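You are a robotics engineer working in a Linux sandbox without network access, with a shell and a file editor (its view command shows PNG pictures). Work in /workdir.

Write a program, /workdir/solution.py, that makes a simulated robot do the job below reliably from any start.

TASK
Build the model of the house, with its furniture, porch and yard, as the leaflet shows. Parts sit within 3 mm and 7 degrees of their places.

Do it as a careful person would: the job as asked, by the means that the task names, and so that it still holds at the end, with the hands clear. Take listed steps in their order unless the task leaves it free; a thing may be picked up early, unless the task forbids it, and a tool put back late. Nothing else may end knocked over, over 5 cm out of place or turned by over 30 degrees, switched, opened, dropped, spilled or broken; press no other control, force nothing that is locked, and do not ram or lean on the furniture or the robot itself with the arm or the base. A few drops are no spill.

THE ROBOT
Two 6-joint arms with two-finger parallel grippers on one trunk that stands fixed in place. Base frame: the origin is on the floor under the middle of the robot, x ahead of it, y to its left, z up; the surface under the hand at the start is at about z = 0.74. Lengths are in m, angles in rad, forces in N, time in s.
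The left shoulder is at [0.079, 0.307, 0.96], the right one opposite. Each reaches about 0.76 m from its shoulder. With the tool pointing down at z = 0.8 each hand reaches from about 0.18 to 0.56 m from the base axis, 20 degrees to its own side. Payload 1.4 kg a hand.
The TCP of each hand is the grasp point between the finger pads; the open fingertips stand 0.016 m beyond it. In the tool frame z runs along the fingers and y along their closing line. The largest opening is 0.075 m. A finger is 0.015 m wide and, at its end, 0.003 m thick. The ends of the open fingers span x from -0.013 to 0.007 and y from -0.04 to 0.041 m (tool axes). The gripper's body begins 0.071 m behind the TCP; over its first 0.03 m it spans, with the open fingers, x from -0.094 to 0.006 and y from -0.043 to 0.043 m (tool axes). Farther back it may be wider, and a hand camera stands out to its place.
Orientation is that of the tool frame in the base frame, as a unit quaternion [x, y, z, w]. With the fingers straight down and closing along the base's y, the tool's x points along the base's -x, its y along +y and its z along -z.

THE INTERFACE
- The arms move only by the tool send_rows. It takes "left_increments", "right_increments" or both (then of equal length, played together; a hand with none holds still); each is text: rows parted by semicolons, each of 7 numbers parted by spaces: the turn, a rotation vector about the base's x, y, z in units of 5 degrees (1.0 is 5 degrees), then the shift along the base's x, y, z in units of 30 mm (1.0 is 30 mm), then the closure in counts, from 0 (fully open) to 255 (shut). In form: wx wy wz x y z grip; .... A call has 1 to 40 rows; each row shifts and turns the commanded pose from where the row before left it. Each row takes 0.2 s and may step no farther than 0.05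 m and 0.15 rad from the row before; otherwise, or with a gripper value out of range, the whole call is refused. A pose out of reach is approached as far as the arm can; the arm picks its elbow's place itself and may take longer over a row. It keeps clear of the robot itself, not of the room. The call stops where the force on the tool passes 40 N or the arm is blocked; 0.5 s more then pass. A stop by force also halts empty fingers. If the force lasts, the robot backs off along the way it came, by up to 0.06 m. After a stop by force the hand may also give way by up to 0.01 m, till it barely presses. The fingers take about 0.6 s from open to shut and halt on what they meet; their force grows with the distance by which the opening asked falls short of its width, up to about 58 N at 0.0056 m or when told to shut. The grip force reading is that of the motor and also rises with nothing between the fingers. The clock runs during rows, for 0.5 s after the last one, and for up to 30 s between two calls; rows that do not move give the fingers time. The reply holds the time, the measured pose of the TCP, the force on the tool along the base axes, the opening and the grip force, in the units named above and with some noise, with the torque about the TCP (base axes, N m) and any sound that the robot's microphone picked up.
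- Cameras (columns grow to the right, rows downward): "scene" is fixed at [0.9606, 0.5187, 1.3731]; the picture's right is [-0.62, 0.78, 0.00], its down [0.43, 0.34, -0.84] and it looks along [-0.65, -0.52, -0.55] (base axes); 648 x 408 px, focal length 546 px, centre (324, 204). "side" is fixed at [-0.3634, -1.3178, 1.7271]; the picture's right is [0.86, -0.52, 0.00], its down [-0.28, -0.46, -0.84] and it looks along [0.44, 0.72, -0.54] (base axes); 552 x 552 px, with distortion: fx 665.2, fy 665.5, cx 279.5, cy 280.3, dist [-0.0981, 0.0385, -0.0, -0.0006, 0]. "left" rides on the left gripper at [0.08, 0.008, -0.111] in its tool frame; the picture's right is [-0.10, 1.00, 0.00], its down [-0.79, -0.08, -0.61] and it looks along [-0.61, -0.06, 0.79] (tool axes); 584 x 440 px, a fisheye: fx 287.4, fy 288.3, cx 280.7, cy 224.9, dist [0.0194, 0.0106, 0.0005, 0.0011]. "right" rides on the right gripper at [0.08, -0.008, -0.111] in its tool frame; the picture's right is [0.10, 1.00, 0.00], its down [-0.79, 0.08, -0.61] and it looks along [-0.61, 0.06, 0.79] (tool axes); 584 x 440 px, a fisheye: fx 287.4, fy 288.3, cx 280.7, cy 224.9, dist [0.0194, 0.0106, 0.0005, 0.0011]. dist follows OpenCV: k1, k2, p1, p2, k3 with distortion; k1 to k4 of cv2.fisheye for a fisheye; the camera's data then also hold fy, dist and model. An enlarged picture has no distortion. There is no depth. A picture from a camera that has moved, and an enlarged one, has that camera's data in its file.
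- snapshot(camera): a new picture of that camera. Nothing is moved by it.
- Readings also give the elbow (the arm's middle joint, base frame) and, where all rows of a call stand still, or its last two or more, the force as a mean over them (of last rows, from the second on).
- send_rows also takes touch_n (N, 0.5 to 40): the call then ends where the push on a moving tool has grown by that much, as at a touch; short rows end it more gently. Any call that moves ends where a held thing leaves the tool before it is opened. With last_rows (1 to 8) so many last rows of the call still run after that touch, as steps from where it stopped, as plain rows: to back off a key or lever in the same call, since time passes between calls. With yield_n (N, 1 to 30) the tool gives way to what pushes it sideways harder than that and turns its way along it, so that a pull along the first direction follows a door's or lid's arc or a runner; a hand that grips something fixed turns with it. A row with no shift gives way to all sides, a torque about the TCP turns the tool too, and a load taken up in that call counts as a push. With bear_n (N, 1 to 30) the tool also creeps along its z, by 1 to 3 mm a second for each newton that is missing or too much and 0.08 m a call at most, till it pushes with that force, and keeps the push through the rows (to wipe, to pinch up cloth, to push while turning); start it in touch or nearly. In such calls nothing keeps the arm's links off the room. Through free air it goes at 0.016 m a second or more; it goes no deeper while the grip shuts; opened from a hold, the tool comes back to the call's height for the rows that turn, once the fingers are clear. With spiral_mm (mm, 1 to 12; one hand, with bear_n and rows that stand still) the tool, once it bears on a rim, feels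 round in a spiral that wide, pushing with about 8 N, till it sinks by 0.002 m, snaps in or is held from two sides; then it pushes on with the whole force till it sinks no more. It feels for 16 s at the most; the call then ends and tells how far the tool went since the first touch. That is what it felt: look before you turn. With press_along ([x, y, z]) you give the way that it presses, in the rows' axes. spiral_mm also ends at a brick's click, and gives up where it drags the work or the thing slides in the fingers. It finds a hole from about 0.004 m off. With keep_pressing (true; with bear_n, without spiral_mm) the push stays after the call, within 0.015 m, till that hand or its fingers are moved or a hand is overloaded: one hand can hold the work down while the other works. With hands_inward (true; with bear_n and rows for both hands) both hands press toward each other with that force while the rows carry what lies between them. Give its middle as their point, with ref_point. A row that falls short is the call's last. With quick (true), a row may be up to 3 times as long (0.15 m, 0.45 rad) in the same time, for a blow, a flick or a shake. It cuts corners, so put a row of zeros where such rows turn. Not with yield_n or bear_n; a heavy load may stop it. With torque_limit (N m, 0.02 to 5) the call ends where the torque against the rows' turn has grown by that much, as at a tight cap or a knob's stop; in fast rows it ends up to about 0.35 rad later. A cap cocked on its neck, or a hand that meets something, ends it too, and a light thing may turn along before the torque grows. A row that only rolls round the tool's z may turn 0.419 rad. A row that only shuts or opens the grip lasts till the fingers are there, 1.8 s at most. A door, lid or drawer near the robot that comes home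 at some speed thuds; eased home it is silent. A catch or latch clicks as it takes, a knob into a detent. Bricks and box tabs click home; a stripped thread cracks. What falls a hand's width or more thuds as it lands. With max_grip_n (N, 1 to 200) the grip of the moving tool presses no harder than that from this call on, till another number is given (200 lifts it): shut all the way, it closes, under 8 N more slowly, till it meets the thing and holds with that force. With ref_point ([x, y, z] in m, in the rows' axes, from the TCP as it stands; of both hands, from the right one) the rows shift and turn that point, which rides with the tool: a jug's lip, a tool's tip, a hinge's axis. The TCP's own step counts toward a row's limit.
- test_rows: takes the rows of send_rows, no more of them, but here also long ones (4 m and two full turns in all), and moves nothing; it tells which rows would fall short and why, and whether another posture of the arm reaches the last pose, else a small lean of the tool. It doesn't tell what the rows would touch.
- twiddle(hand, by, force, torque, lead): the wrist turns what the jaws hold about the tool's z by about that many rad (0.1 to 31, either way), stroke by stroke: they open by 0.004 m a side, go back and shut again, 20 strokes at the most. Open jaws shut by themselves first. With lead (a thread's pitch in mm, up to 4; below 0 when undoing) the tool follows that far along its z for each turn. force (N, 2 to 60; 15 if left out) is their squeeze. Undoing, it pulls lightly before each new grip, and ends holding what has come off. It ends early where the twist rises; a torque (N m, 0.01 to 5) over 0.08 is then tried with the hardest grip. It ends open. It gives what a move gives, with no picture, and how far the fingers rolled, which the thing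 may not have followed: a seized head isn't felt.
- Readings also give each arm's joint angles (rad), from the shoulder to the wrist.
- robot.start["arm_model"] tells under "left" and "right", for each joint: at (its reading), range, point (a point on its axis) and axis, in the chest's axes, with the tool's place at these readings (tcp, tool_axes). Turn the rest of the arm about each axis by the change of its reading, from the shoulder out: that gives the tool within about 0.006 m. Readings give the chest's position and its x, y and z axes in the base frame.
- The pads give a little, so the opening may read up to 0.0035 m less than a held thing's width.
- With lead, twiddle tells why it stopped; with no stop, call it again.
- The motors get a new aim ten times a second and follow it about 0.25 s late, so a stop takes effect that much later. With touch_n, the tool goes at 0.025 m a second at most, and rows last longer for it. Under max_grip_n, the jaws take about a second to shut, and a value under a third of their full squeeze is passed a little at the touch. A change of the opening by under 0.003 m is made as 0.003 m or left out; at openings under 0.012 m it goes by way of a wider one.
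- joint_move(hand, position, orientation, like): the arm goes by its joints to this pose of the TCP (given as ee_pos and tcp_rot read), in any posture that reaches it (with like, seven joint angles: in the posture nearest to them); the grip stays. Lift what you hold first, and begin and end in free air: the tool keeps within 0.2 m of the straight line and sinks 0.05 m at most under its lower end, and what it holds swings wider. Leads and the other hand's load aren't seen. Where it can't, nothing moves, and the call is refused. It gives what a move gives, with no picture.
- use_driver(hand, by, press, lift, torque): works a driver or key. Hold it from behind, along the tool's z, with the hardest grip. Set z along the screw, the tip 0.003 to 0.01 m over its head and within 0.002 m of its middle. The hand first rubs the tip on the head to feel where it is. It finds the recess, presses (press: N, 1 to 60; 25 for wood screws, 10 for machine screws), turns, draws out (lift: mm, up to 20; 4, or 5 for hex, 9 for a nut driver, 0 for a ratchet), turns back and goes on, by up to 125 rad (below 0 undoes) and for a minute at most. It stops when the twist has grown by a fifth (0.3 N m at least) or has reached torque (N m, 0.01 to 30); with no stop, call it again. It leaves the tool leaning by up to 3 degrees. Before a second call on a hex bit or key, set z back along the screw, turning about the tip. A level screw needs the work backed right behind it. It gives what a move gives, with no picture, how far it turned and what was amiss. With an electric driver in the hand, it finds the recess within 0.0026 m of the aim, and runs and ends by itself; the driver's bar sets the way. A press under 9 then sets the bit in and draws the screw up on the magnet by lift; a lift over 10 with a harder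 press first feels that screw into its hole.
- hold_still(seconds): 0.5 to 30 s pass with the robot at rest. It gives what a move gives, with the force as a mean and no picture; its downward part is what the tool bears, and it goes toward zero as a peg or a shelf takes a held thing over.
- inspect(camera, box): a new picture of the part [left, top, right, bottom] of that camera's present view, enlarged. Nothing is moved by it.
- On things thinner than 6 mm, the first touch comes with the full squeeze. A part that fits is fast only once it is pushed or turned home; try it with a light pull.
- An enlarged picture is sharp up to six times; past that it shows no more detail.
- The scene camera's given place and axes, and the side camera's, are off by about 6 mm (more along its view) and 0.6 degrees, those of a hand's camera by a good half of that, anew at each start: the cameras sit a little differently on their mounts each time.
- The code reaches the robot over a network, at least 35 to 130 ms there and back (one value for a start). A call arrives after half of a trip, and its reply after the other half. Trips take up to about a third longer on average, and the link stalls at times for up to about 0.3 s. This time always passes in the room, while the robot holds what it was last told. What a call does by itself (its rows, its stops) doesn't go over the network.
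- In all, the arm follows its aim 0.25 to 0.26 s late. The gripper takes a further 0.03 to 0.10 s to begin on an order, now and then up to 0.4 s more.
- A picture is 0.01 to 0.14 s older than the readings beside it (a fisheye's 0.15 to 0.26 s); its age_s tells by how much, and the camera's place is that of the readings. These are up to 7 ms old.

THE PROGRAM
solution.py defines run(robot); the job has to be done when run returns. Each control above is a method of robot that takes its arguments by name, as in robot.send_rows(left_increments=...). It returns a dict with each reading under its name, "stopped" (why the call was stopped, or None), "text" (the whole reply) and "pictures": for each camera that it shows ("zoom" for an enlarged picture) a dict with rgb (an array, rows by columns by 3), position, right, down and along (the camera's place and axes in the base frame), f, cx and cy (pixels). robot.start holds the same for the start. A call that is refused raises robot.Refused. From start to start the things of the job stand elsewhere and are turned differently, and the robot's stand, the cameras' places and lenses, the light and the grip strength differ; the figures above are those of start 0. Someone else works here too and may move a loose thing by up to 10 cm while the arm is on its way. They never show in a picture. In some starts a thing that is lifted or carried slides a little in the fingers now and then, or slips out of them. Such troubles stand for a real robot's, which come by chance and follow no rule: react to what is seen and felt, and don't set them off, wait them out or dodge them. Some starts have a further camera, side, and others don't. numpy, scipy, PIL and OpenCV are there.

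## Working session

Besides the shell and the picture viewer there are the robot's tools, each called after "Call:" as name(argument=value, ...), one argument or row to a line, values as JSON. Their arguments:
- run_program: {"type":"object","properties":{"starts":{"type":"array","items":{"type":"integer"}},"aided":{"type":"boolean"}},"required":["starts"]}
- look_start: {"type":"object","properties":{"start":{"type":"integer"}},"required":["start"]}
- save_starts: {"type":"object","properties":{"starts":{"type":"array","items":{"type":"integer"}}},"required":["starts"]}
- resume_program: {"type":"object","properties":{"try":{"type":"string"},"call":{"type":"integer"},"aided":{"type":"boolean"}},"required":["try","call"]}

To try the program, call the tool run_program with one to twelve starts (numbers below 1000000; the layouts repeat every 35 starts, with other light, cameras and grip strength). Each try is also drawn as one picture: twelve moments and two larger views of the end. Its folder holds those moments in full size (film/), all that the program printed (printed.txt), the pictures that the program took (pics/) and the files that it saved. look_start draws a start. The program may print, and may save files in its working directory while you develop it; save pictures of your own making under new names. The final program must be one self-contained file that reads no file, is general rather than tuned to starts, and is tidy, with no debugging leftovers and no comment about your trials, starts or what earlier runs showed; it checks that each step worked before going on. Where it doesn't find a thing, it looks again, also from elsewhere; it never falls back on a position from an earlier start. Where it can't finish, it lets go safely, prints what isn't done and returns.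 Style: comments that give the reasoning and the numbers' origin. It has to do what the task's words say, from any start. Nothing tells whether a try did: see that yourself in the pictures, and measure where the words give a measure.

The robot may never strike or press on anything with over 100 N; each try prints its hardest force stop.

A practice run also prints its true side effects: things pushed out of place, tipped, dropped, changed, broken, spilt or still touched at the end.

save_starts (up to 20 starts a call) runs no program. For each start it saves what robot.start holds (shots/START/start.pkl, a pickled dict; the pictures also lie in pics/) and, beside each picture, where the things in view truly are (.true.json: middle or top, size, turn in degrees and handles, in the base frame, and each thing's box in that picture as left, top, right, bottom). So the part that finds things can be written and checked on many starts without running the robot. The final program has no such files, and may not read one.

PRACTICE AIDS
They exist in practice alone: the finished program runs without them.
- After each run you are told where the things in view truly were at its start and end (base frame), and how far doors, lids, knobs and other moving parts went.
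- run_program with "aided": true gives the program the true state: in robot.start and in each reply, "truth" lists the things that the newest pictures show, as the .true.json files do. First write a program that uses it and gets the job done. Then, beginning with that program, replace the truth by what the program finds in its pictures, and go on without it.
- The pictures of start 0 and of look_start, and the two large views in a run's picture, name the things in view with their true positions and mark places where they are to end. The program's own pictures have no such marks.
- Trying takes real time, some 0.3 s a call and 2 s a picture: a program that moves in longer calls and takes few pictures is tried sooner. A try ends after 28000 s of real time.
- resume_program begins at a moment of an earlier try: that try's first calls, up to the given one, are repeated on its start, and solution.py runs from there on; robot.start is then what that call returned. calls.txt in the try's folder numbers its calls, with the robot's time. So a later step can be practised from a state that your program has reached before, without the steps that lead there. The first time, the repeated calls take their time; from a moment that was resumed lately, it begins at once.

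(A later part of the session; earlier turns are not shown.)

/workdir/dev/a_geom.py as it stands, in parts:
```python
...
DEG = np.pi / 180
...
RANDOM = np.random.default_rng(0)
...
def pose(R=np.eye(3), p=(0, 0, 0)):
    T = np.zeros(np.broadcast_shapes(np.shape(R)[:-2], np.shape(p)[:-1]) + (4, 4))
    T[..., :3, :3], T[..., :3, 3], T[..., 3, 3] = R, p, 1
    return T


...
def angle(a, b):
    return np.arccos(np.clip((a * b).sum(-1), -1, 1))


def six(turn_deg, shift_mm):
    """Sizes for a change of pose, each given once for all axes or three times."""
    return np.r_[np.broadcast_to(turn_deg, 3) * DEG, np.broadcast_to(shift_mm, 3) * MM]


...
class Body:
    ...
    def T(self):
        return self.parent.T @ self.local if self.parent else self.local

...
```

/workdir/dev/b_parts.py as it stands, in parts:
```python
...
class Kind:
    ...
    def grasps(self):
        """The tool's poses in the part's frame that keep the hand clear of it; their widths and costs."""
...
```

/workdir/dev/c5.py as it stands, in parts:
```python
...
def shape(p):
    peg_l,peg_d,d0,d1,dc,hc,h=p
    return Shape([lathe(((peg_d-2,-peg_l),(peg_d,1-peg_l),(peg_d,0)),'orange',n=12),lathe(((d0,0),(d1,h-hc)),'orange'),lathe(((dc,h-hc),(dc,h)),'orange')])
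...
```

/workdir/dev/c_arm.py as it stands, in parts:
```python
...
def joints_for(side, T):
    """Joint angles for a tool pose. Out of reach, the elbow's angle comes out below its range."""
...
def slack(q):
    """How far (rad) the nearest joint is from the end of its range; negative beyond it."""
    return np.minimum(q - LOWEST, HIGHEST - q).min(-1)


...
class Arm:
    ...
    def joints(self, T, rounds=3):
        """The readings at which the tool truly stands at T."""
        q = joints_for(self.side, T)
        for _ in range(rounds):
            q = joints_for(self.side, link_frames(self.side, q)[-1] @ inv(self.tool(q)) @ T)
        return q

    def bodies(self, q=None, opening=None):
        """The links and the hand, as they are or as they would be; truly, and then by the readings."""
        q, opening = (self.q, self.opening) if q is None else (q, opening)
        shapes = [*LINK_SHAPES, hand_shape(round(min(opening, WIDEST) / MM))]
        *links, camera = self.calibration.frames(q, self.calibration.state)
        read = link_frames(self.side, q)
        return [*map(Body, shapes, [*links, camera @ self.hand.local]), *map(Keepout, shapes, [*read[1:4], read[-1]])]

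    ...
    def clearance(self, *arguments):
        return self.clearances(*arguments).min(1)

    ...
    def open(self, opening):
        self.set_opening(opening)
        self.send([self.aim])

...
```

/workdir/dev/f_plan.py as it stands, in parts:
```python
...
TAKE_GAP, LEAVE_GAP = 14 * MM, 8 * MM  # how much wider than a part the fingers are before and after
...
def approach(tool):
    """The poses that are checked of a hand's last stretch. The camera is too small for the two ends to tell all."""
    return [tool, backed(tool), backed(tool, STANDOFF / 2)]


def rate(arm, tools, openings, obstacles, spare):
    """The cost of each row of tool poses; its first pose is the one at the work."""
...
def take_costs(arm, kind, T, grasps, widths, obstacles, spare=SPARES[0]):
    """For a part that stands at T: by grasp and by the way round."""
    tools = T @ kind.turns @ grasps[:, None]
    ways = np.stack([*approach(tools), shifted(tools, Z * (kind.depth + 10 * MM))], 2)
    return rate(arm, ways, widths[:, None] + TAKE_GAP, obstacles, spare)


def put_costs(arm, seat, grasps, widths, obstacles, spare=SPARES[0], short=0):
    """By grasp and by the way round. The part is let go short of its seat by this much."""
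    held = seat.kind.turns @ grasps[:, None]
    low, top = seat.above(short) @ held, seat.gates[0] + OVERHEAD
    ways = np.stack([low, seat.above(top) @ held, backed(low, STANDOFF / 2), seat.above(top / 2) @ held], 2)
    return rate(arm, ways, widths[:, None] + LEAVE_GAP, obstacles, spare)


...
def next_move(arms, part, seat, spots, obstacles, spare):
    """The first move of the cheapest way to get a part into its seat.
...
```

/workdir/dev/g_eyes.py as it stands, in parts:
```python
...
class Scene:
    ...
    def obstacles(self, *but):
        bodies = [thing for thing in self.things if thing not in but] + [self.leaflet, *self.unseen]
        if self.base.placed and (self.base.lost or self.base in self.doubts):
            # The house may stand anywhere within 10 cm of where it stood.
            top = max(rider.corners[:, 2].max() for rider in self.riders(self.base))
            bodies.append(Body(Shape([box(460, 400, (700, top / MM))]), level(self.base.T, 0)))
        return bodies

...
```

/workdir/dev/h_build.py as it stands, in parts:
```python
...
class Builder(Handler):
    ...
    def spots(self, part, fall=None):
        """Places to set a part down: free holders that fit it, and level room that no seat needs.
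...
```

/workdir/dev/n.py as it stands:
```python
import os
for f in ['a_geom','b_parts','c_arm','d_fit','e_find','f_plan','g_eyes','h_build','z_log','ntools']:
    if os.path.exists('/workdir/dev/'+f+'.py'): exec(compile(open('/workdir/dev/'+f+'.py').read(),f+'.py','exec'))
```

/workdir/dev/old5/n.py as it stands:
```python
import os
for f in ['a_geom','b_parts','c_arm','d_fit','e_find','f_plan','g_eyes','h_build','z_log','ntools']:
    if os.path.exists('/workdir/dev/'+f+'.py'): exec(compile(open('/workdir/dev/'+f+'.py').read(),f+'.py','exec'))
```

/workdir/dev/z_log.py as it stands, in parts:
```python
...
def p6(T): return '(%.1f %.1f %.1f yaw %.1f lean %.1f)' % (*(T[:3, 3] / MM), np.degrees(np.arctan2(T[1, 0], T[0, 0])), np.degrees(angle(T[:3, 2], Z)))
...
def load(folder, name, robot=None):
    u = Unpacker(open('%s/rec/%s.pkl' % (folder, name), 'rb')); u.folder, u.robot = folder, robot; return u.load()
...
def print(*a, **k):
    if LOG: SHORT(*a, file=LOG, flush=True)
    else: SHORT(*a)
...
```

```bash
cd /workdir/dev; sed -n 135,300p c_arm.py
```

```text
class Calibration:
    """Where a hand's camera truly is for given joint readings: a Kalman filter fed by the pictures.

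    The unknowns: the stand of the arm, the joints' zeros, their sag under the arm's weight, their
    play, three link lengths, the camera's mount, and a drift that is forgotten as the joints move.
    """
    STAND, ZERO, SAG, PLAY, LINKS, MOUNT, DRIFT = (slice(a, b) for a, b in itertools.pairwise((0, 6, 12, 18, 24, 27, 33, 39)))
    WANDER = 0.08 * DEG
    NOISE = spread(0.03, 0.12)

    def __init__(self, side, mount, q):
        self.side, self.mount, self.q = side, mount, q
        self.state, self.play = np.zeros(39), np.zeros(6)
        self.covariance = np.diag(np.r_[
            six((1.2, 1.2, 2), (25, 25, 8)), np.full(6, 2.0) * DEG, np.r_[0, 0.1, 0.15, 0.8, 0.8, 0] * DEG,
            np.full(6, 0.08) * DEG, np.full(3, 1.5) * MM, six(0.5, 3.5), np.full(6, self.WANDER)] ** 2)

    def follow(self, q):
        """Take note of a new reading."""
        step = q - self.q
        self.play = np.clip(self.play + step / (0.12 * DEG), -1, 1)
        keep = np.ones(39)
        keep[self.DRIFT] = np.exp(-np.abs(step) / 0.05 - length(step) / 0.5 - 0.02)
        self.state *= keep
        self.covariance = self.covariance * np.outer(keep, keep) + np.diag((1 - keep ** 2) * self.WANDER ** 2)
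        self.q = q

    def weights(self, q):
        """The torque (N m) of the links' weight at each joint, with guessed masses: only its course matters."""
        frames = link_frames(self.side, q)
        masses = ((1.0, (0, 0, 0.13)), (1.0, (0.12, 0, 0.05)), (0.45, (0, 0, -0.05)), (0.4, (0, 0, -0.02)), (0.7, (0, 0, -0.08)))
        loads = [(mass, apply(frame, centre)) for (mass, centre), frame in zip(masses, frames[1:6])]
        torques = np.zeros(q.shape)
        for j in range(1, 5):
            axis = frames[j][..., :3, 1] if j < 4 else frames[j][..., :3, 0] * self.side
            arm = sum(mass * (centre - frames[j][..., :3, 3]) for mass, centre in loads[j - 1:])
            torques[..., j] = 9.81 * (arm[..., 0] * axis[..., 1] - arm[..., 1] * axis[..., 0])
        return torques

    def frames(self, q, s):
        """The true frames of the links and, last, of the camera, were the unknowns s."""
        true = q + s[..., self.ZERO] + s[..., self.SAG] * self.weights(q) + s[..., self.PLAY] * self.play + s[..., self.DRIFT]
        shoulder = at(60, 300 * self.side, 960)
        stand = nudged(shoulder, s[..., self.STAND]) @ inv(shoulder)
        frames = link_frames(self.side, true, s[..., self.LINKS])
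        return [stand @ frame for frame in (*frames[1:4], frames[-1] @ (self.mount @ nudged(np.eye(4), s[..., self.MOUNT])))]

    def predict(self):
        """The camera's pose now, its covariance, and its derivatives by the unknowns."""
        poses = self.frames(self.q, self.state + np.vstack([np.zeros(39), 1e-5 * np.eye(39)]))[-1]
        J = difference(poses[1:], poses[0]).T / 1e-5
        return poses[0], J @ self.covariance @ J.T + self.NOISE, J

    def learn(self, seen, covariance):
        """Take over the pose and covariance that a fit made of the prediction."""
        T, expected, J = self.predict()
        gain = self.covariance @ J.T @ np.linalg.inv(expected)
        self.state += gain @ difference(seen, T)
        self.covariance -= gain @ (expected - covariance) @ gain.T
        self.covariance = (self.covariance + self.covariance.T) / 2


class Arm:
    """One arm: where it truly is, what it holds, and how it is moved."""
    # About how far (rad) each joint stays behind its command by friction, seen in slow sweeps.
    DEAD_BAND = np.array([1.5, 5.5, 3, 4.5, 3.5, 3]) * 1e-3
    EMPTY = 1.5 * MM  # the thinnest part has 5 mm, and the pads give by 3.5 mm at most
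    STRAIN = 15 * MM  # in free air, friction changes the tool's lag by up to 13 mm; more means that it presses

    def __init__(self, robot, name):
        self.robot, self.name, self.side = robot, name, SIDES[name]
        self.q = self.aim = read_joints(robot.start, name)
        self.grip, self.load, self.other, self.trend = 0, None, None, np.zeros(6)
        self.hand = Body(None, None)
        self.free_lag = self.lag  # as it was after the last way through free air
        self.trail = [self.q]  # the corners of its last ways
        self.wary = 0  # a further margin, after the controller has cut a move short
        self.forget()
        self.take_reading(robot.start)

    def forget(self):
        """Back to what the robot says of itself."""
        mount = inv(read_tool(self.robot.start, self.name)) @ camera_pose(self.robot.start['pictures'][self.name])
        self.calibration, self.hand.local = Calibration(self.side, mount, self.q), inv(mount)
        self.update()

    def take_reading(self, reply):
        self.q, self.opening = read_joints(reply, self.name), reply[self.name + '_opening']
        self.calibration.follow(self.q)
        self.hand.shape = hand_shape(round(self.opening / MM))
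        self.update()

    def update(self):
        """A new body for the camera, so that older pictures keep the pose they were taken from."""
        *links, camera = self.calibration.frames(self.q, self.calibration.state)
        self.hand.parent = self.camera = Body(FIELD, camera)
        self.links = [Body(shape, T) for shape, T in zip(LINK_SHAPES, links)]

    @property
    def parked(self):
        return np.allclose(self.q, PARKED, atol=0.06)

    @property
    def lag(self):
        """How far the joints are behind their command, less friction's share: by weight, or by what is in the way."""
        return self.aim - self.q - self.DEAD_BAND * self.trend

    @property
    def cargo(self):
        """Points all over what it holds, in the tool's frame."""
        return apply(self.load.local, self.load.shape.skin(8 * MM)) if self.load else None

    def cameras(self, q):
        """The true pose of the camera at these readings."""
        return self.calibration.frames(q, self.calibration.state)[-1]

    def tool(self, q):
        return self.cameras(q) @ self.hand.local

    def joints(self, T, rounds=3):
        """The readings at which the tool truly stands at T."""
        q = joints_for(self.side, T)
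        for _ in range(rounds):
            q = joints_for(self.side, link_frames(self.side, q)[-1] @ inv(self.tool(q)) @ T)
        return q

    def bodies(self, q=None, opening=None):
        """The links and the hand, as they are or as they would be; truly, and then by the readings."""
        q, opening = (self.q, self.opening) if q is None else (q, opening)
        shapes = [*LINK_SHAPES, hand_shape(round(min(opening, WIDEST) / MM))]
        *links, camera = self.calibration.frames(q, self.calibration.state)
        read = link_frames(self.side, q)
        return [*map(Body, shapes, [*links, camera @ self.hand.local]), *map(Keepout, shapes, [*read[1:4], read[-1]])]

    def clearances(self, q, opening, obstacles, load=None):
        """How far the hand, the links and a load (points in the tool's frame) stay from each obstacle, and from what the controller guards."""
        *links, camera = self.calibration.frames(q, self.calibration.state)
        tool, read, hand = camera @ self.hand.local, link_frames(self.side, q), hand_points(opening)
        guarded = [body for body in obstacles if isinstance(body, Keepout)]
        real = [body for body in obstacles if not isinstance(body, Keepout)]

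        def balls(frames):
            return np.concatenate([apply(T, points) for T, points in zip(frames, LINK_POINTS)], 1)

        truly = [(apply(tool, hand), HAND_RADII, real + TRUNK), (balls(links), LINK_RADIUS, real)]
        truly += [] if load is None else [(apply(tool, load), 0, real + TRUNK)]
        believed = [(apply(read[-1], hand), HAND_RADII + Keepout.MARGIN, guarded + TRUNK),
                    (balls(read[1:4]), LINK_RADIUS + Keepout.MARGIN, guarded + TRUNK[-1:])]
        return np.hstack([least_gaps(*check) for check in truly] + [least_gaps(*check) - self.wary for check in believed])

    def clearance(self, *arguments):
        return self.clearances(*arguments).min(1)

    def send(self, aims, rest=1, **options):
        """Lead the command through these joint angles, a row each, and then rest some rows."""
        tools = link_frames(self.side, np.vstack([self.aim, *aims] + [aims[-1]] * rest))[-1]
        rows = [' '.join(f'{v:.5f}' for v in step) + f' {self.grip}' for step in difference(tools[1:], tools[:-1]) / six(5, 30)]
        for step in np.diff([self.aim, *aims], axis=0):
            self.trend = np.clip(self.trend + step / self.DEAD_BAND, -1, 1)
        self.aim = aims[-1]
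        for start in range(0, len(rows), 40):
            try:
                reply = self.robot.send_rows(**{self.name + '_increments': ';'.join(rows[start:start + 40])}, **options)
                self.take_reading(reply)
                self.other.take_reading(reply)
```

```bash
cd /workdir/dev; cat > k4.py <<'E'
exec(open('n.py').read())
sc=load(glob.glob('/workdir/runs/'+sys.argv[1])[0],'s%04d'%int(sys.argv[2]))
seat=sc.seats[len(sc.done)]
part=[p for p in sc.parts if p.kind is seat.kind][0]
N=int(sys.argv[3]); cnt=[0]
def meetings(giver, taker, given, taken, widths, part, obstacles):
    cnt[0]+=1
    if cnt[0]>8: return None
    places = np.array(list(itertools.product((0.27, 0.33, 0.39), (-0.12, -0.04, 0.04, 0.12), (0.88, 0.93, 0.98, 1.03))))
    poses = pose(Rotation.random(N, RANDOM).as_matrix(), RANDOM.choice(places, N)) @ pose(p=-part.shape.middle)
    poses = poses[(slack(joints_for(giver.side, poses @ given)) > 0.1) & (slack(joints_for(taker.side, poses @ taken)) > 0.1)]
    s='ang %.0f n %d'%(angle(given[:3,2],taken[:3,2])/DEG,len(poses))
    if not len(poses):
        print(s); return None
    cost = poses[:, 2, 3] * 10  # the lower, the shorter a fall
    for arm, grasp, width in zip((giver, taker), (given, taken), widths):
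        cost = cost + rate(arm, np.stack(approach(poses @ grasp), 1), width + TAKE_GAP, obstacles, 0.15)
        s+=' %d'%np.isfinite(cost).sum()
    r=[]
    for k in np.argsort(cost)[:min(40, np.isfinite(cost).sum())]:
        q = giver.joints(poses[k] @ given)
        taking = taker.joints(np.array(approach(poses[k] @ taken)))
        b=giver.bodies(q, widths[0] + LEAVE_GAP)
        r.append((round(taker.clearance(taking, widths[1] + TAKE_GAP, b[:4]).min()*1e3),round(taker.clearance(taking, widths[1] + TAKE_GAP, b[4:]).min()*1e3)))
    print(s,sorted(r,key=lambda x:-min(x))[:10])
    return None
try: print(next_move(sc.arms,part,seat,lambda: sc.spots(part),sc.obstacles(part),0.05)[:2])
except NoWay as e: print(e)
for a in sc.arms: print((a.calibration.state[:12]/np.r_[six(1,1),np.full(6,DEG)]).round(1))
E
python3 k4.py 034_start159 124 60000;python3 k4.py 029_start124 122 60000
```

```text
ang 110 n 124 40 11 [(8, 0), (8, -1), (8, -1), (8, -1), (8, -2), (8, -2), (8, -2), (8, -2), (8, -3), (8, -6)]
ang 120 n 69 22 7 [(6, -2), (10, -4), (10, -4), (10, -4), (10, -4), (7, -5), (10, -5)]
ang 110 n 104 32 9 [(10, -1), (10, -3), (10, -4), (10, -4), (10, -4), (10, -4), (10, -5), (10, -6), (10, -7)]
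ang 100 n 186 87 40 [(8, 1), (8, 1), (8, -1), (8, -1), (8, -1), (8, -1), (8, -1), (8, -1), (8, -1), (8, -2)]
ang 100 n 190 86 33 [(10, 1), (10, -1), (10, -1), (3, -2), (10, -2), (10, -2), (10, -2), (10, -2), (10, -3), (10, -3)]
ang 119 n 48 8 1 [(13, -4)]
ang 109 n 73 33 6 [(9, 1), (9, -1), (9, -2), (9, -7), (9, -7), (9, -8)]
ang 110 n 111 40 7 [(5, -3), (5, -3), (5, -3), (5, -4), (5, -4), (5, -4), (5, -4)]
no grasp brings the sofa to its place
[ 0.1 -1.3  0.5  4.  10.2 -4.9  0.6  0.6 -0.1 -0.2 -1.2  3.3]
[-0.1 -0.8  0.2 -7.6  6.   0.6  0.4 -0.5  0.1 -3.1  1.9  0.4]
ang 110 n 125 43 12 [(8, 2), (8, 1), (8, 1), (8, 1), (8, 1), (7, 0), (8, 0), (8, -3), (8, -3), (8, -3)]
ang 120 n 70 21 6 [(10, 4), (10, 3), (10, 2), (10, 2), (10, 1), (10, -3)]
ang 110 n 99 41 10 [(10, 1), (10, 1), (10, 1), (10, 1), (10, 1), (10, 0), (10, -1), (10, -2), (10, -3), (10, -3)]
ang 100 n 172 88 33 [(8, 2), (8, 2), (8, 2), (8, 1), (8, 1), (8, 1), (8, 1), (8, 0), (8, 0), (8, 0)]
ang 100 n 179 73 26 [(10, 1), (5, 1), (10, 1), (10, 1), (10, 1), (10, 1), (10, 0), (10, 0), (10, -1), (10, -1)]
ang 109 n 67 26 2 [(9, -1), (9, -2)]
ang 119 n 68 15 4 [(13, 1), (13, 0), (13, -1), (13, -1)]
ang 110 n 77 28 4 [(5, 0), (5, 0), (5, -3), (5, -6)]
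no grasp brings the sofa to its place
[ 0.1 -1.3 -0.3  6.2 12.  -0.5  0.2  0.5  0.6 -1.  -1.2  3.6]
[ -0.1  -0.7   0.2 -10.4   7.9  -4.9  -0.1  -0.7   0.1  -1.6   1.9   0.1]
```

```bash
cd /workdir/dev; cat > k5.py <<'E'
exec(open('n.py').read())
sc=load(glob.glob('/workdir/runs/'+sys.argv[1])[0],'s%04d'%int(sys.argv[2]))
seat=sc.seats[len(sc.done)]
part=[p for p in sc.parts if p.kind is seat.kind][0]
kind=part.kind; grasps,widths,costs=kind.grasps
print(len(kind.rests),[r[2,:3].round(2) for r in kind.rests])
obst=sc.obstacles(part); arms=sc.arms
finish = {arm: put_costs(arm, seat, grasps, widths, obst).min(1) + costs for arm in arms}
tk={arm:take_costs(arm,kind,part.T,grasps,widths,obst).min(1) for arm in arms}
spots=sc.spots(part,0); print(len(spots))
t=time.time()
for spot in spots:
    then = min((take_costs(arm, kind, spot.T, grasps[ok], widths[ok], obst).min(1) + cost[ok]).min(initial=np.inf) for arm, cost in finish.items() for ok in [np.isfinite(cost)])
    ok=np.isfinite(tk[arms[0]])
    pc=put_costs(arms[0],spot,grasps[ok],widths[ok],obst).min()
    if np.isfinite(then) or np.isfinite(pc): print(p6(spot.T),spot.T[2,:3].round(1),'then %.1f put %.1f'%(then,pc), 'BOTH' if np.isfinite(then+pc) else '')
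print(time.time()-t)
E
python3 k5.py 034_start159 124 | tail -70
```

```text
10 [array([0., 0., 1.]), array([1., 0., 0.]), array([-0., -1.,  0.]), array([0., 1., 0.]), array([-1.,  0.,  0.]), array([ 0.  ,  0.33, -0.94]), array([0.  , 0.91, 0.42]), array([0.92, 0.  , 0.4 ]), array([-0.92,  0.  ,  0.4 ]), array([-0.  , -0.91,  0.42])]
120
(430.7 44.3 778.5 yaw -55.5 lean 0.0) [ 0. -0.  1.] then 1.2 put inf 
(269.3 21.9 781.9 yaw 35.3 lean 65.2) [-0.   0.9  0.4] then 2.6 put 0.1 BOTH
(468.2 -99.4 778.6 yaw 127.4 lean 0.0) [-0.  0.  1.] then 1.1 put inf 
(382.0 63.9 783.0 yaw -13.4 lean 90.0) [0. 1. 0.] then inf put 0.0 
(302.0 50.5 781.8 yaw 60.7 lean 65.2) [-0.   0.9  0.4] then 3.1 put 0.1 BOTH
(291.1 10.8 778.5 yaw 62.8 lean 0.0) [-0. -0.  1.] then 0.6 put inf 
(445.6 11.9 778.5 yaw -23.7 lean 0.0) [ 0. -0.  1.] then 1.5 put inf 
(476.5 -36.9 793.8 yaw -73.5 lean 66.6) [-0.9  0.   0.4] then 3.4 put inf 
(441.7 48.7 778.5 yaw 17.2 lean 0.0) [ 0. -0.  1.] then 1.7 put inf 
(478.0 -54.2 789.7 yaw -69.4 lean 160.9) [ 0.   0.3 -0.9] then inf put 2.7 
(218.8 91.3 756.7 yaw -145.4 lean 0.1) [0. 0. 1.] then 3.2 put inf 
(296.4 -165.4 757.2 yaw 65.6 lean 0.1) [-0. -0.  1.] then 0.6 put inf 
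(376.3 -159.0 757.1 yaw -115.9 lean 0.1) [0. 0. 1.] then 1.1 put inf 
(324.0 -166.2 757.2 yaw 166.7 lean 0.1) [0. 0. 1.] then 0.6 put inf 
(341.1 -168.0 760.5 yaw 97.3 lean 65.3) [-0.   0.9  0.4] then inf put 1.2 
(345.0 317.2 756.1 yaw 96.3 lean 0.1) [-0.  0.  1.] then 1.8 put inf 
(381.4 324.1 760.5 yaw 149.2 lean 90.1) [-0.  1. -0.] then inf put 0.0 
(372.2 327.5 767.2 yaw -170.7 lean 161.0) [ 0.   0.3 -0.9] then inf put 4.0 
(336.5 357.2 760.5 yaw -157.6 lean 90.1) [ 0.  1. -0.] then inf put 0.0 
(483.8 347.1 755.9 yaw 144.6 lean 0.1) [-0.  0.  1.] then 1.8 put inf 
(398.1 315.6 760.6 yaw 130.5 lean 90.1) [-0.  1. -0.] then inf put 0.7 
(325.1 -319.5 757.5 yaw -70.7 lean 0.1) [ 0. -0.  1.] then 3.3 put inf 
(376.2 330.1 756.0 yaw -177.1 lean 0.1) [0. 0. 1.] then 1.8 put inf 
0.6715958118438721
```

```bash
cd /workdir/dev; mkdir -p old13; cp [a-h]_*.py old13/; cat ed.py; cat e_find.py
```

```text
def sub(f,a,b,n=1):
    s=open(f).read(); assert s.count(a)>=1,(f,a); assert n==0 or s.count(a)==1,(f,a,s.count(a)); open(f,'w').write(s.replace(a,b))
def between(f,a,b,new):
    s=open(f).read(); i=s.index(a); j=s.index(b,i+1) if b else len(s); open(f,'w').write(s[:i]+new+s[j:])


# ----------------------------------------------------------------------------------------------
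# Finding: many poses of a shape are scored against all pictures at once, and the best are bred on.
# ----------------------------------------------------------------------------------------------

# The paints as the cameras show them in middling light.
COLOURS = {'beige': (206, 183, 141), 'blue': (90, 100, 104), 'brick': (106, 58, 43), 'brown': (78, 50, 31),
           'chimney': (128, 64, 49), 'green': (103, 128, 68), 'grey': (85, 81, 76), 'leaf': (59, 81, 47),
           'orange': (200, 115, 60), 'red': (172, 85, 70), 'rug': (66, 38, 28), 'slate': (95, 91, 90),
           'sofa': (105, 81, 52), 'tan': (105, 80, 55), 'trunk': (55, 43, 26), 'white': (178, 162, 138),
           'yellow': (158, 122, 42)}
# Directions all round, about 14 degrees apart.
LOOKS = (about(2, np.arange(200) * 2.39996) @ about(1, np.arccos(np.linspace(0.995, -0.995, 200))))[:, :, 2]
SAMPLES = 48
FAN = np.cos((np.arange(8)[:, None] - np.arange(0, 8, 2)) * np.pi / 8) ** 2  # how much each edge direction has of four others
# The scores from which a find is worth a closer look, is believed after one, and needs none; no wrong pose gets the last.
FOUND, LIKELY, SURE, CERTAIN = 0.19, 0.28, 0.36, 0.6


def tone(rgb):
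    """Hue and brightness, in units of how much light and shade change them."""
    r, g, b = np.moveaxis(np.log(np.asarray(rgb, np.float32) + 10), -1, 0)
    return np.stack([(r - g) / 0.15, (b - g) / 0.18, (r + g + b) / 3 / 0.55], -1)


@functools.cache
def appearance(shape, look):
    """What shows of a shape from one direction: rows of edge point, its direction, face point, its tone."""
    eye = shape.middle + LOOKS[look] * max(0.25, 2 * shape.radius)
    points, along = shape.seen_edges(eye, shape.radius / 16)
    rays = unit(RANDOM.uniform(shape.low, shape.high, (400, 3)) - eye)
    reach = shape.cast(eye, rays)
    faces = eye + rays[np.isfinite(reach)] * reach[np.isfinite(reach), None]
    faces = [(*point, *tone(COLOURS[name])) for point, name in zip(faces, shape.colours(faces)) if name] or [(np.nan,) * 6]
    return np.c_[np.resize(RANDOM.permutation(np.c_[points, unit(along)]), (SAMPLES, 6)), np.resize(faces, (SAMPLES, 6))].astype(np.float32)


def edge_maps(view):
    """For each pixel, how far it is (in thirds of a pixel) to an edge of each of eight directions."""
    gain = 8 / np.sqrt((view.image.mean(2, keepdims=True) + 40) / 160)
    dx, dy = (cv2.Sobel(view.image, cv2.CV_32F, *order, scale=1 / 8) * gain for order in ((1, 0), (0, 1)))
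    floor = max(16, 2.5 * np.median(np.hypot(dx, dy).max(2)))  # well above this camera's grain
    edges = cv2.Canny(dx.astype(np.int16), dy.astype(np.int16), floor, 1.7 * floor, L2gradient=True) > 0
    slant = np.arctan2(2 * (dx * dy).sum(2), (dx * dx - dy * dy).sum(2)) / 2 + np.pi / 2
    maps = [cv2.distanceTransform(np.uint8(~edges | (np.abs(np.sin(slant - k * np.pi / 8)) > 0.33)), cv2.DIST_L2, 3)
            for k in range(8)]
    return np.minimum(3 * np.stack(maps, -1), 255).astype(np.uint8)


class Search:
    """Some pictures, and the bodies that are known to stand in them."""
    STEP = 4  # pixels between the rays that tell what the known bodies hide

    def __init__(self, views, known):
        self.views, self.known = views, list(known)
        self.edges, self.tones = [edge_maps(view) for view in views], [tone(view.image) for view in views]
        grids = [np.stack(np.meshgrid(*(np.arange(0, n, self.STEP) + 1.5 for n in view.size)), -1) for view in views]
        self.rays = [view.rays(grid).reshape(-1, 3) for view, grid in zip(views, grids)]
        self.depths = [view.depth(rays, known).reshape(grid.shape[:2]) for view, rays, grid in zip(views, self.rays, grids)]
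        for view in views:
            view.claim(known, known)

    def add(self, body):
        self.known.append(body)
        for view, rays, depth in zip(self.views, self.rays, self.depths):
            np.minimum(depth, body.cast(view.eye, rays).reshape(depth.shape), out=depth)
            view.claim([body], self.known, anew=False)

    def prospects(self, shape, middles):
        """By view and by place: the pixel of a shape's middle, the pixels to a metre there, and whether it shows."""
        for view, depth in zip(self.views, self.depths):
            sight = apply(inv(view.camera.T), middles)
            pixels, density = view.pixels(sight), view.f[0] / length(sight)
            u, v = (pixels + 0.5).clip(0, view.size - 1).astype(int).T
            clear = view.inside(pixels) & (depth[v // self.STEP, u // self.STEP] > length(sight))
            near = view.inside(pixels, -0.7 * shape.radius * density) & (sight[:, 2] > 0)
            yield u, v, density, clear * 0.5 + near * 0.5

    def score(self, shape, poses, blur, rough=False):
        """How well the shape shows at each pose, from 0 to 1, with edges allowed to be off by blur.

        A rough score makes do with a quarter of the samples, in each pose's three best views.
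        """
        total, weight = np.zeros(len(poses)), np.zeros(len(poses))
        samples = SAMPLES // 4 if rough else SAMPLES
        _, _, densities, shown = np.stack(list(self.prospects(shape, apply(poses, shape.middle))), 1)
        ranks = np.argsort(np.argsort(-densities * shown, 0), 0)
        used = (shown > 0) & (ranks < (3 if rough else 8))
        for view, edges, tones, depth, density, some in zip(self.views, self.edges, self.tones, self.depths, densities, used):
            for chunk in np.array_split(np.flatnonzero(some), some.sum() // 2000 + 1) if some.any() else ():
                M = (inv(view.camera.T) @ poses[chunk]).astype(np.float32)
                looks, which = np.unique((-apply(M, shape.middle)[:, None] @ M[:, :3, :3] @ LOOKS.T)[:, 0].argmax(1), return_inverse=True)
                rows = np.array([appearance(shape, look)[:samples] for look in looks])[which]

                def lookup(points):
                    pixels = np.nan_to_num(view.pixels(points), nan=-9)
                    u, v = np.moveaxis((pixels + 0.5).clip(0, view.size - 1).astype(int), -1, 0)
                    return pixels, u, v, view.inside(pixels) & (depth[v // self.STEP, u // self.STEP] > length(points) - 8 * MM)

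                points = apply(M, rows[..., :3])
                pixels, u, v, seen = lookup(points)
                k = direction(view.pixels(points + 1e-3 * rows[..., 3:6] @ M[:, :3, :3].swapaxes(1, 2)) - pixels)
                width = 3 * np.maximum(blur * density[chunk], 1.2)[:, None]
                along, across = (np.exp(-0.5 * (edges[v, u, (k + n) % 8] / width) ** 2) for n in (0, 4))
                # In clutter there are edges of every direction; those across count against.
                telling = seen * np.where(view.claimed(pixels, k), 0.2, 1)
                hits = (along - 0.4 * along * across) * telling * (telling > 0.5)
                line = hits.sum(1) / (telling.sum(1) + 1)
                # Long lines of other things fit a shape's edges of one direction only; so its worst direction counts, too.
                worst = (((hits[:, None] @ FAN[k])[:, 0] + line[:, None]) / ((telling[:, None] @ FAN[k])[:, 0] + 1)).min(1)
                line = np.sqrt(line * worst)
                _, u, v, lit = lookup(apply(M, rows[:, :samples // 2, 6:9]))
                alike = np.nan_to_num(np.exp(-0.5 * length(tones[v, u] - rows[:, :samples // 2, 9:]) ** 2))
                paint = ((alike * lit).sum(1) + 0.5) / (lit.sum(1) + 1)
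                # A picture counts as far as it shows the shape whole and large.
                share = seen.mean(1) * np.minimum(shape.radius * density[chunk] / 30, 1)
                total[chunk] += share * line * (0.25 + 0.75 * paint)
                weight[chunk] += share
        return total / (weight + 0.15)

    def likely(self, shape, places):
        """The places, raised onto what is under them; first those with the shape's colours and edges all round."""
        places = np.c_[places[:, :2], self.ground(places)]
        paints = tone([COLOURS[solid.colour] for solid in shape.solids if solid.colour])
        sums = np.zeros((3, len(places)))
        prospects = self.prospects(shape, places + Z * 0.6 * (shape.high - shape.low).min())
        for edges, tones, (u, v, density, shown) in zip(self.edges, self.tones, prospects):
            radius = shape.radius * density
            weight = (shown == 1) * np.minimum(radius / 30, 1) ** 2
            sums += (weight, weight * np.exp(-0.5 * length(tones[v, u][:, None] - paints).min(1) ** 2),
                     weight * np.exp(-0.5 * (edges[v, u] / (3 * 0.6 * radius[:, None])) ** 2).mean(1))
        return places[np.argsort(-sums[1] * sums[2] / (sums[0] + 0.15) ** 2)]

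    def ground(self, points):
        """The height of the known bodies under these points."""
        sky = np.r_[points.mean(0)[:2], 100]
        rays = unit(points - sky)
        return 100 + rays[:, 2] * cast(self.known, sky, rays)

    def seeds(self, kind, rests, places):
        """The poses of a kind resting in these ways at these places, turned all round."""
        step = min(1.3 * grid_step(kind.shape) / kind.shape.radius, 30 * DEG)
        poses = []
        for rest in rests:
            full = 2 * np.pi / (len(kind.turns) if abs(rest[2, 2]) > 0.99 else 1)
            turns = about(2, np.linspace(0, full, int(np.ceil(full / step)), endpoint=False))
            poses.append((pose(turns[:, None], places) @ rest).reshape(-1, 4, 4))
        return np.concatenate(poses)

    def breed(self, shape, seeds, scatter, blur, keep=4):
        """The best few distinct poses near the seeds. scatter is how far off a seed may be."""
        if len(seeds) > 3000:
            seeds = seeds[np.argsort(-self.score(shape, seeds, blur, rough=True))[:max(1000, len(seeds) // 40)]]
        poses = distinct(shape, seeds[np.argsort(-self.score(shape, seeds, blur))], 2 * blur, 12 * keep)
        centring = pose(p=shape.middle)
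        for narrowing, count in ((0.8, 8), (0.6, 5), (0.45, 3), (0.3, 2), (0.2, 1)):
            changes = RANDOM.normal(size=(len(poses), 32, 6)) * scatter * narrowing
            changes[:, 0] = 0
            changes[:, :12, [0, 1, 5]] = 0  # most things stand level on what is under them
            children = nudged(poses[:, None] @ centring, changes) @ inv(centring)
            scores = self.score(shape, children.reshape(-1, 4, 4), blur * narrowing).reshape(len(poses), -1)
            poses = children[np.arange(len(poses)), scores.argmax(1)][np.argsort(-scores.max(1))]
            poses = distinct(shape, poses, blur, count * keep)
        return poses

    def sound(self, shape, poses):
        """1 for a pose that rests on the known bodies; less if it hangs in the air or sticks in them."""
        inside = (gaps(apply(poses, shape.core), 0, self.known) < -0.5 * MM).mean(1)
        resting = gaps(apply(poses, shape.skin(6 * MM)), 0, self.known).min(1) < 4 * MM
        return np.clip(1.25 - 4 * inside, 0, 1) * np.where(resting, 1, 0.6)

    def polish(self, shape, poses, covariance, reach):
        """Fit each of these poses; the best score and pose."""
        results = []
        for T in poses:
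            body = Body(shape, T)
            fit([(view, body) for view in self.views], self.known, {body: (T, covariance)}, reach)
            results.append(body.T)
        scores = self.score(shape, np.array(results), 0.7 * MM) * self.sound(shape, np.array(results))
        return scores.max(), results[scores.argmax()]

    def best(self, shape, seeds, scatter, blur):
        return self.polish(shape, self.breed(shape, seeds, scatter, blur), np.diag(scatter ** 2), 0.7 * blur)

    def find(self, kind, rests, places):
        """The best score and pose of a part that lies loose at one of these places."""
        step = grid_step(kind.shape)
        tilt = min(8, 0.25 / kind.shape.radius)  # what a step of the mat's height does to a part of this size
        scatter = six((tilt, tilt, min(12, 0.6 * step / kind.shape.radius / DEG)), (0.6 * step / MM, 0.6 * step / MM, 3))
        return self.best(kind.shape, self.seeds(kind, rests, places), scatter, 0.6 * step)

    def near(self, kind, T, loose):
        """The best score and pose of a part that is about at T, but may lean, face the other way or, if loose, lie anyhow."""
        shape = kind.shape
        scatter = six(min(10, 0.4 / shape.radius), 4)
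        ways = [T] + [T @ at(yaw=180)] * (len(kind.turns) == 1)
        poses = [self.breed(shape, scattered(way, np.diag((1.5 * scatter) ** 2), 1500), scatter, 3 * MM) for way in ways]
        results = [self.polish(shape, [T, *np.concatenate(poses)], np.diag(scatter ** 2), 2.5 * MM)]
        if loose and results[0][0] < CERTAIN:
            places = grid(shape, *(apply(T, shape.middle) + np.array([[-0.6], [0.7]]) * shape.radius))
            places[:, 2] = self.ground(places)
            results += [self.find(kind, [rest], places) for rest in kind.rests]
        return max(results, key=lambda result: result[0])


def lattice(xs, ys, yaws):
    x, y, yaw = (v.ravel() for v in np.meshgrid(xs, ys, yaws))
    return at(x, y, 0, yaw)


def grid_step(shape):
    return max(5 * MM, shape.radius / 12)


def grid(shape, low, high):
    """Places over a rectangle of the table, as close as a search for this shape needs them."""
    x, y = np.meshgrid(*(np.arange(a, b, grid_step(shape)) for a, b in zip(low[:2], high[:2])))
    return np.c_[x.ravel(), y.ravel(), np.full(x.size, TABLE_TOP)]
```

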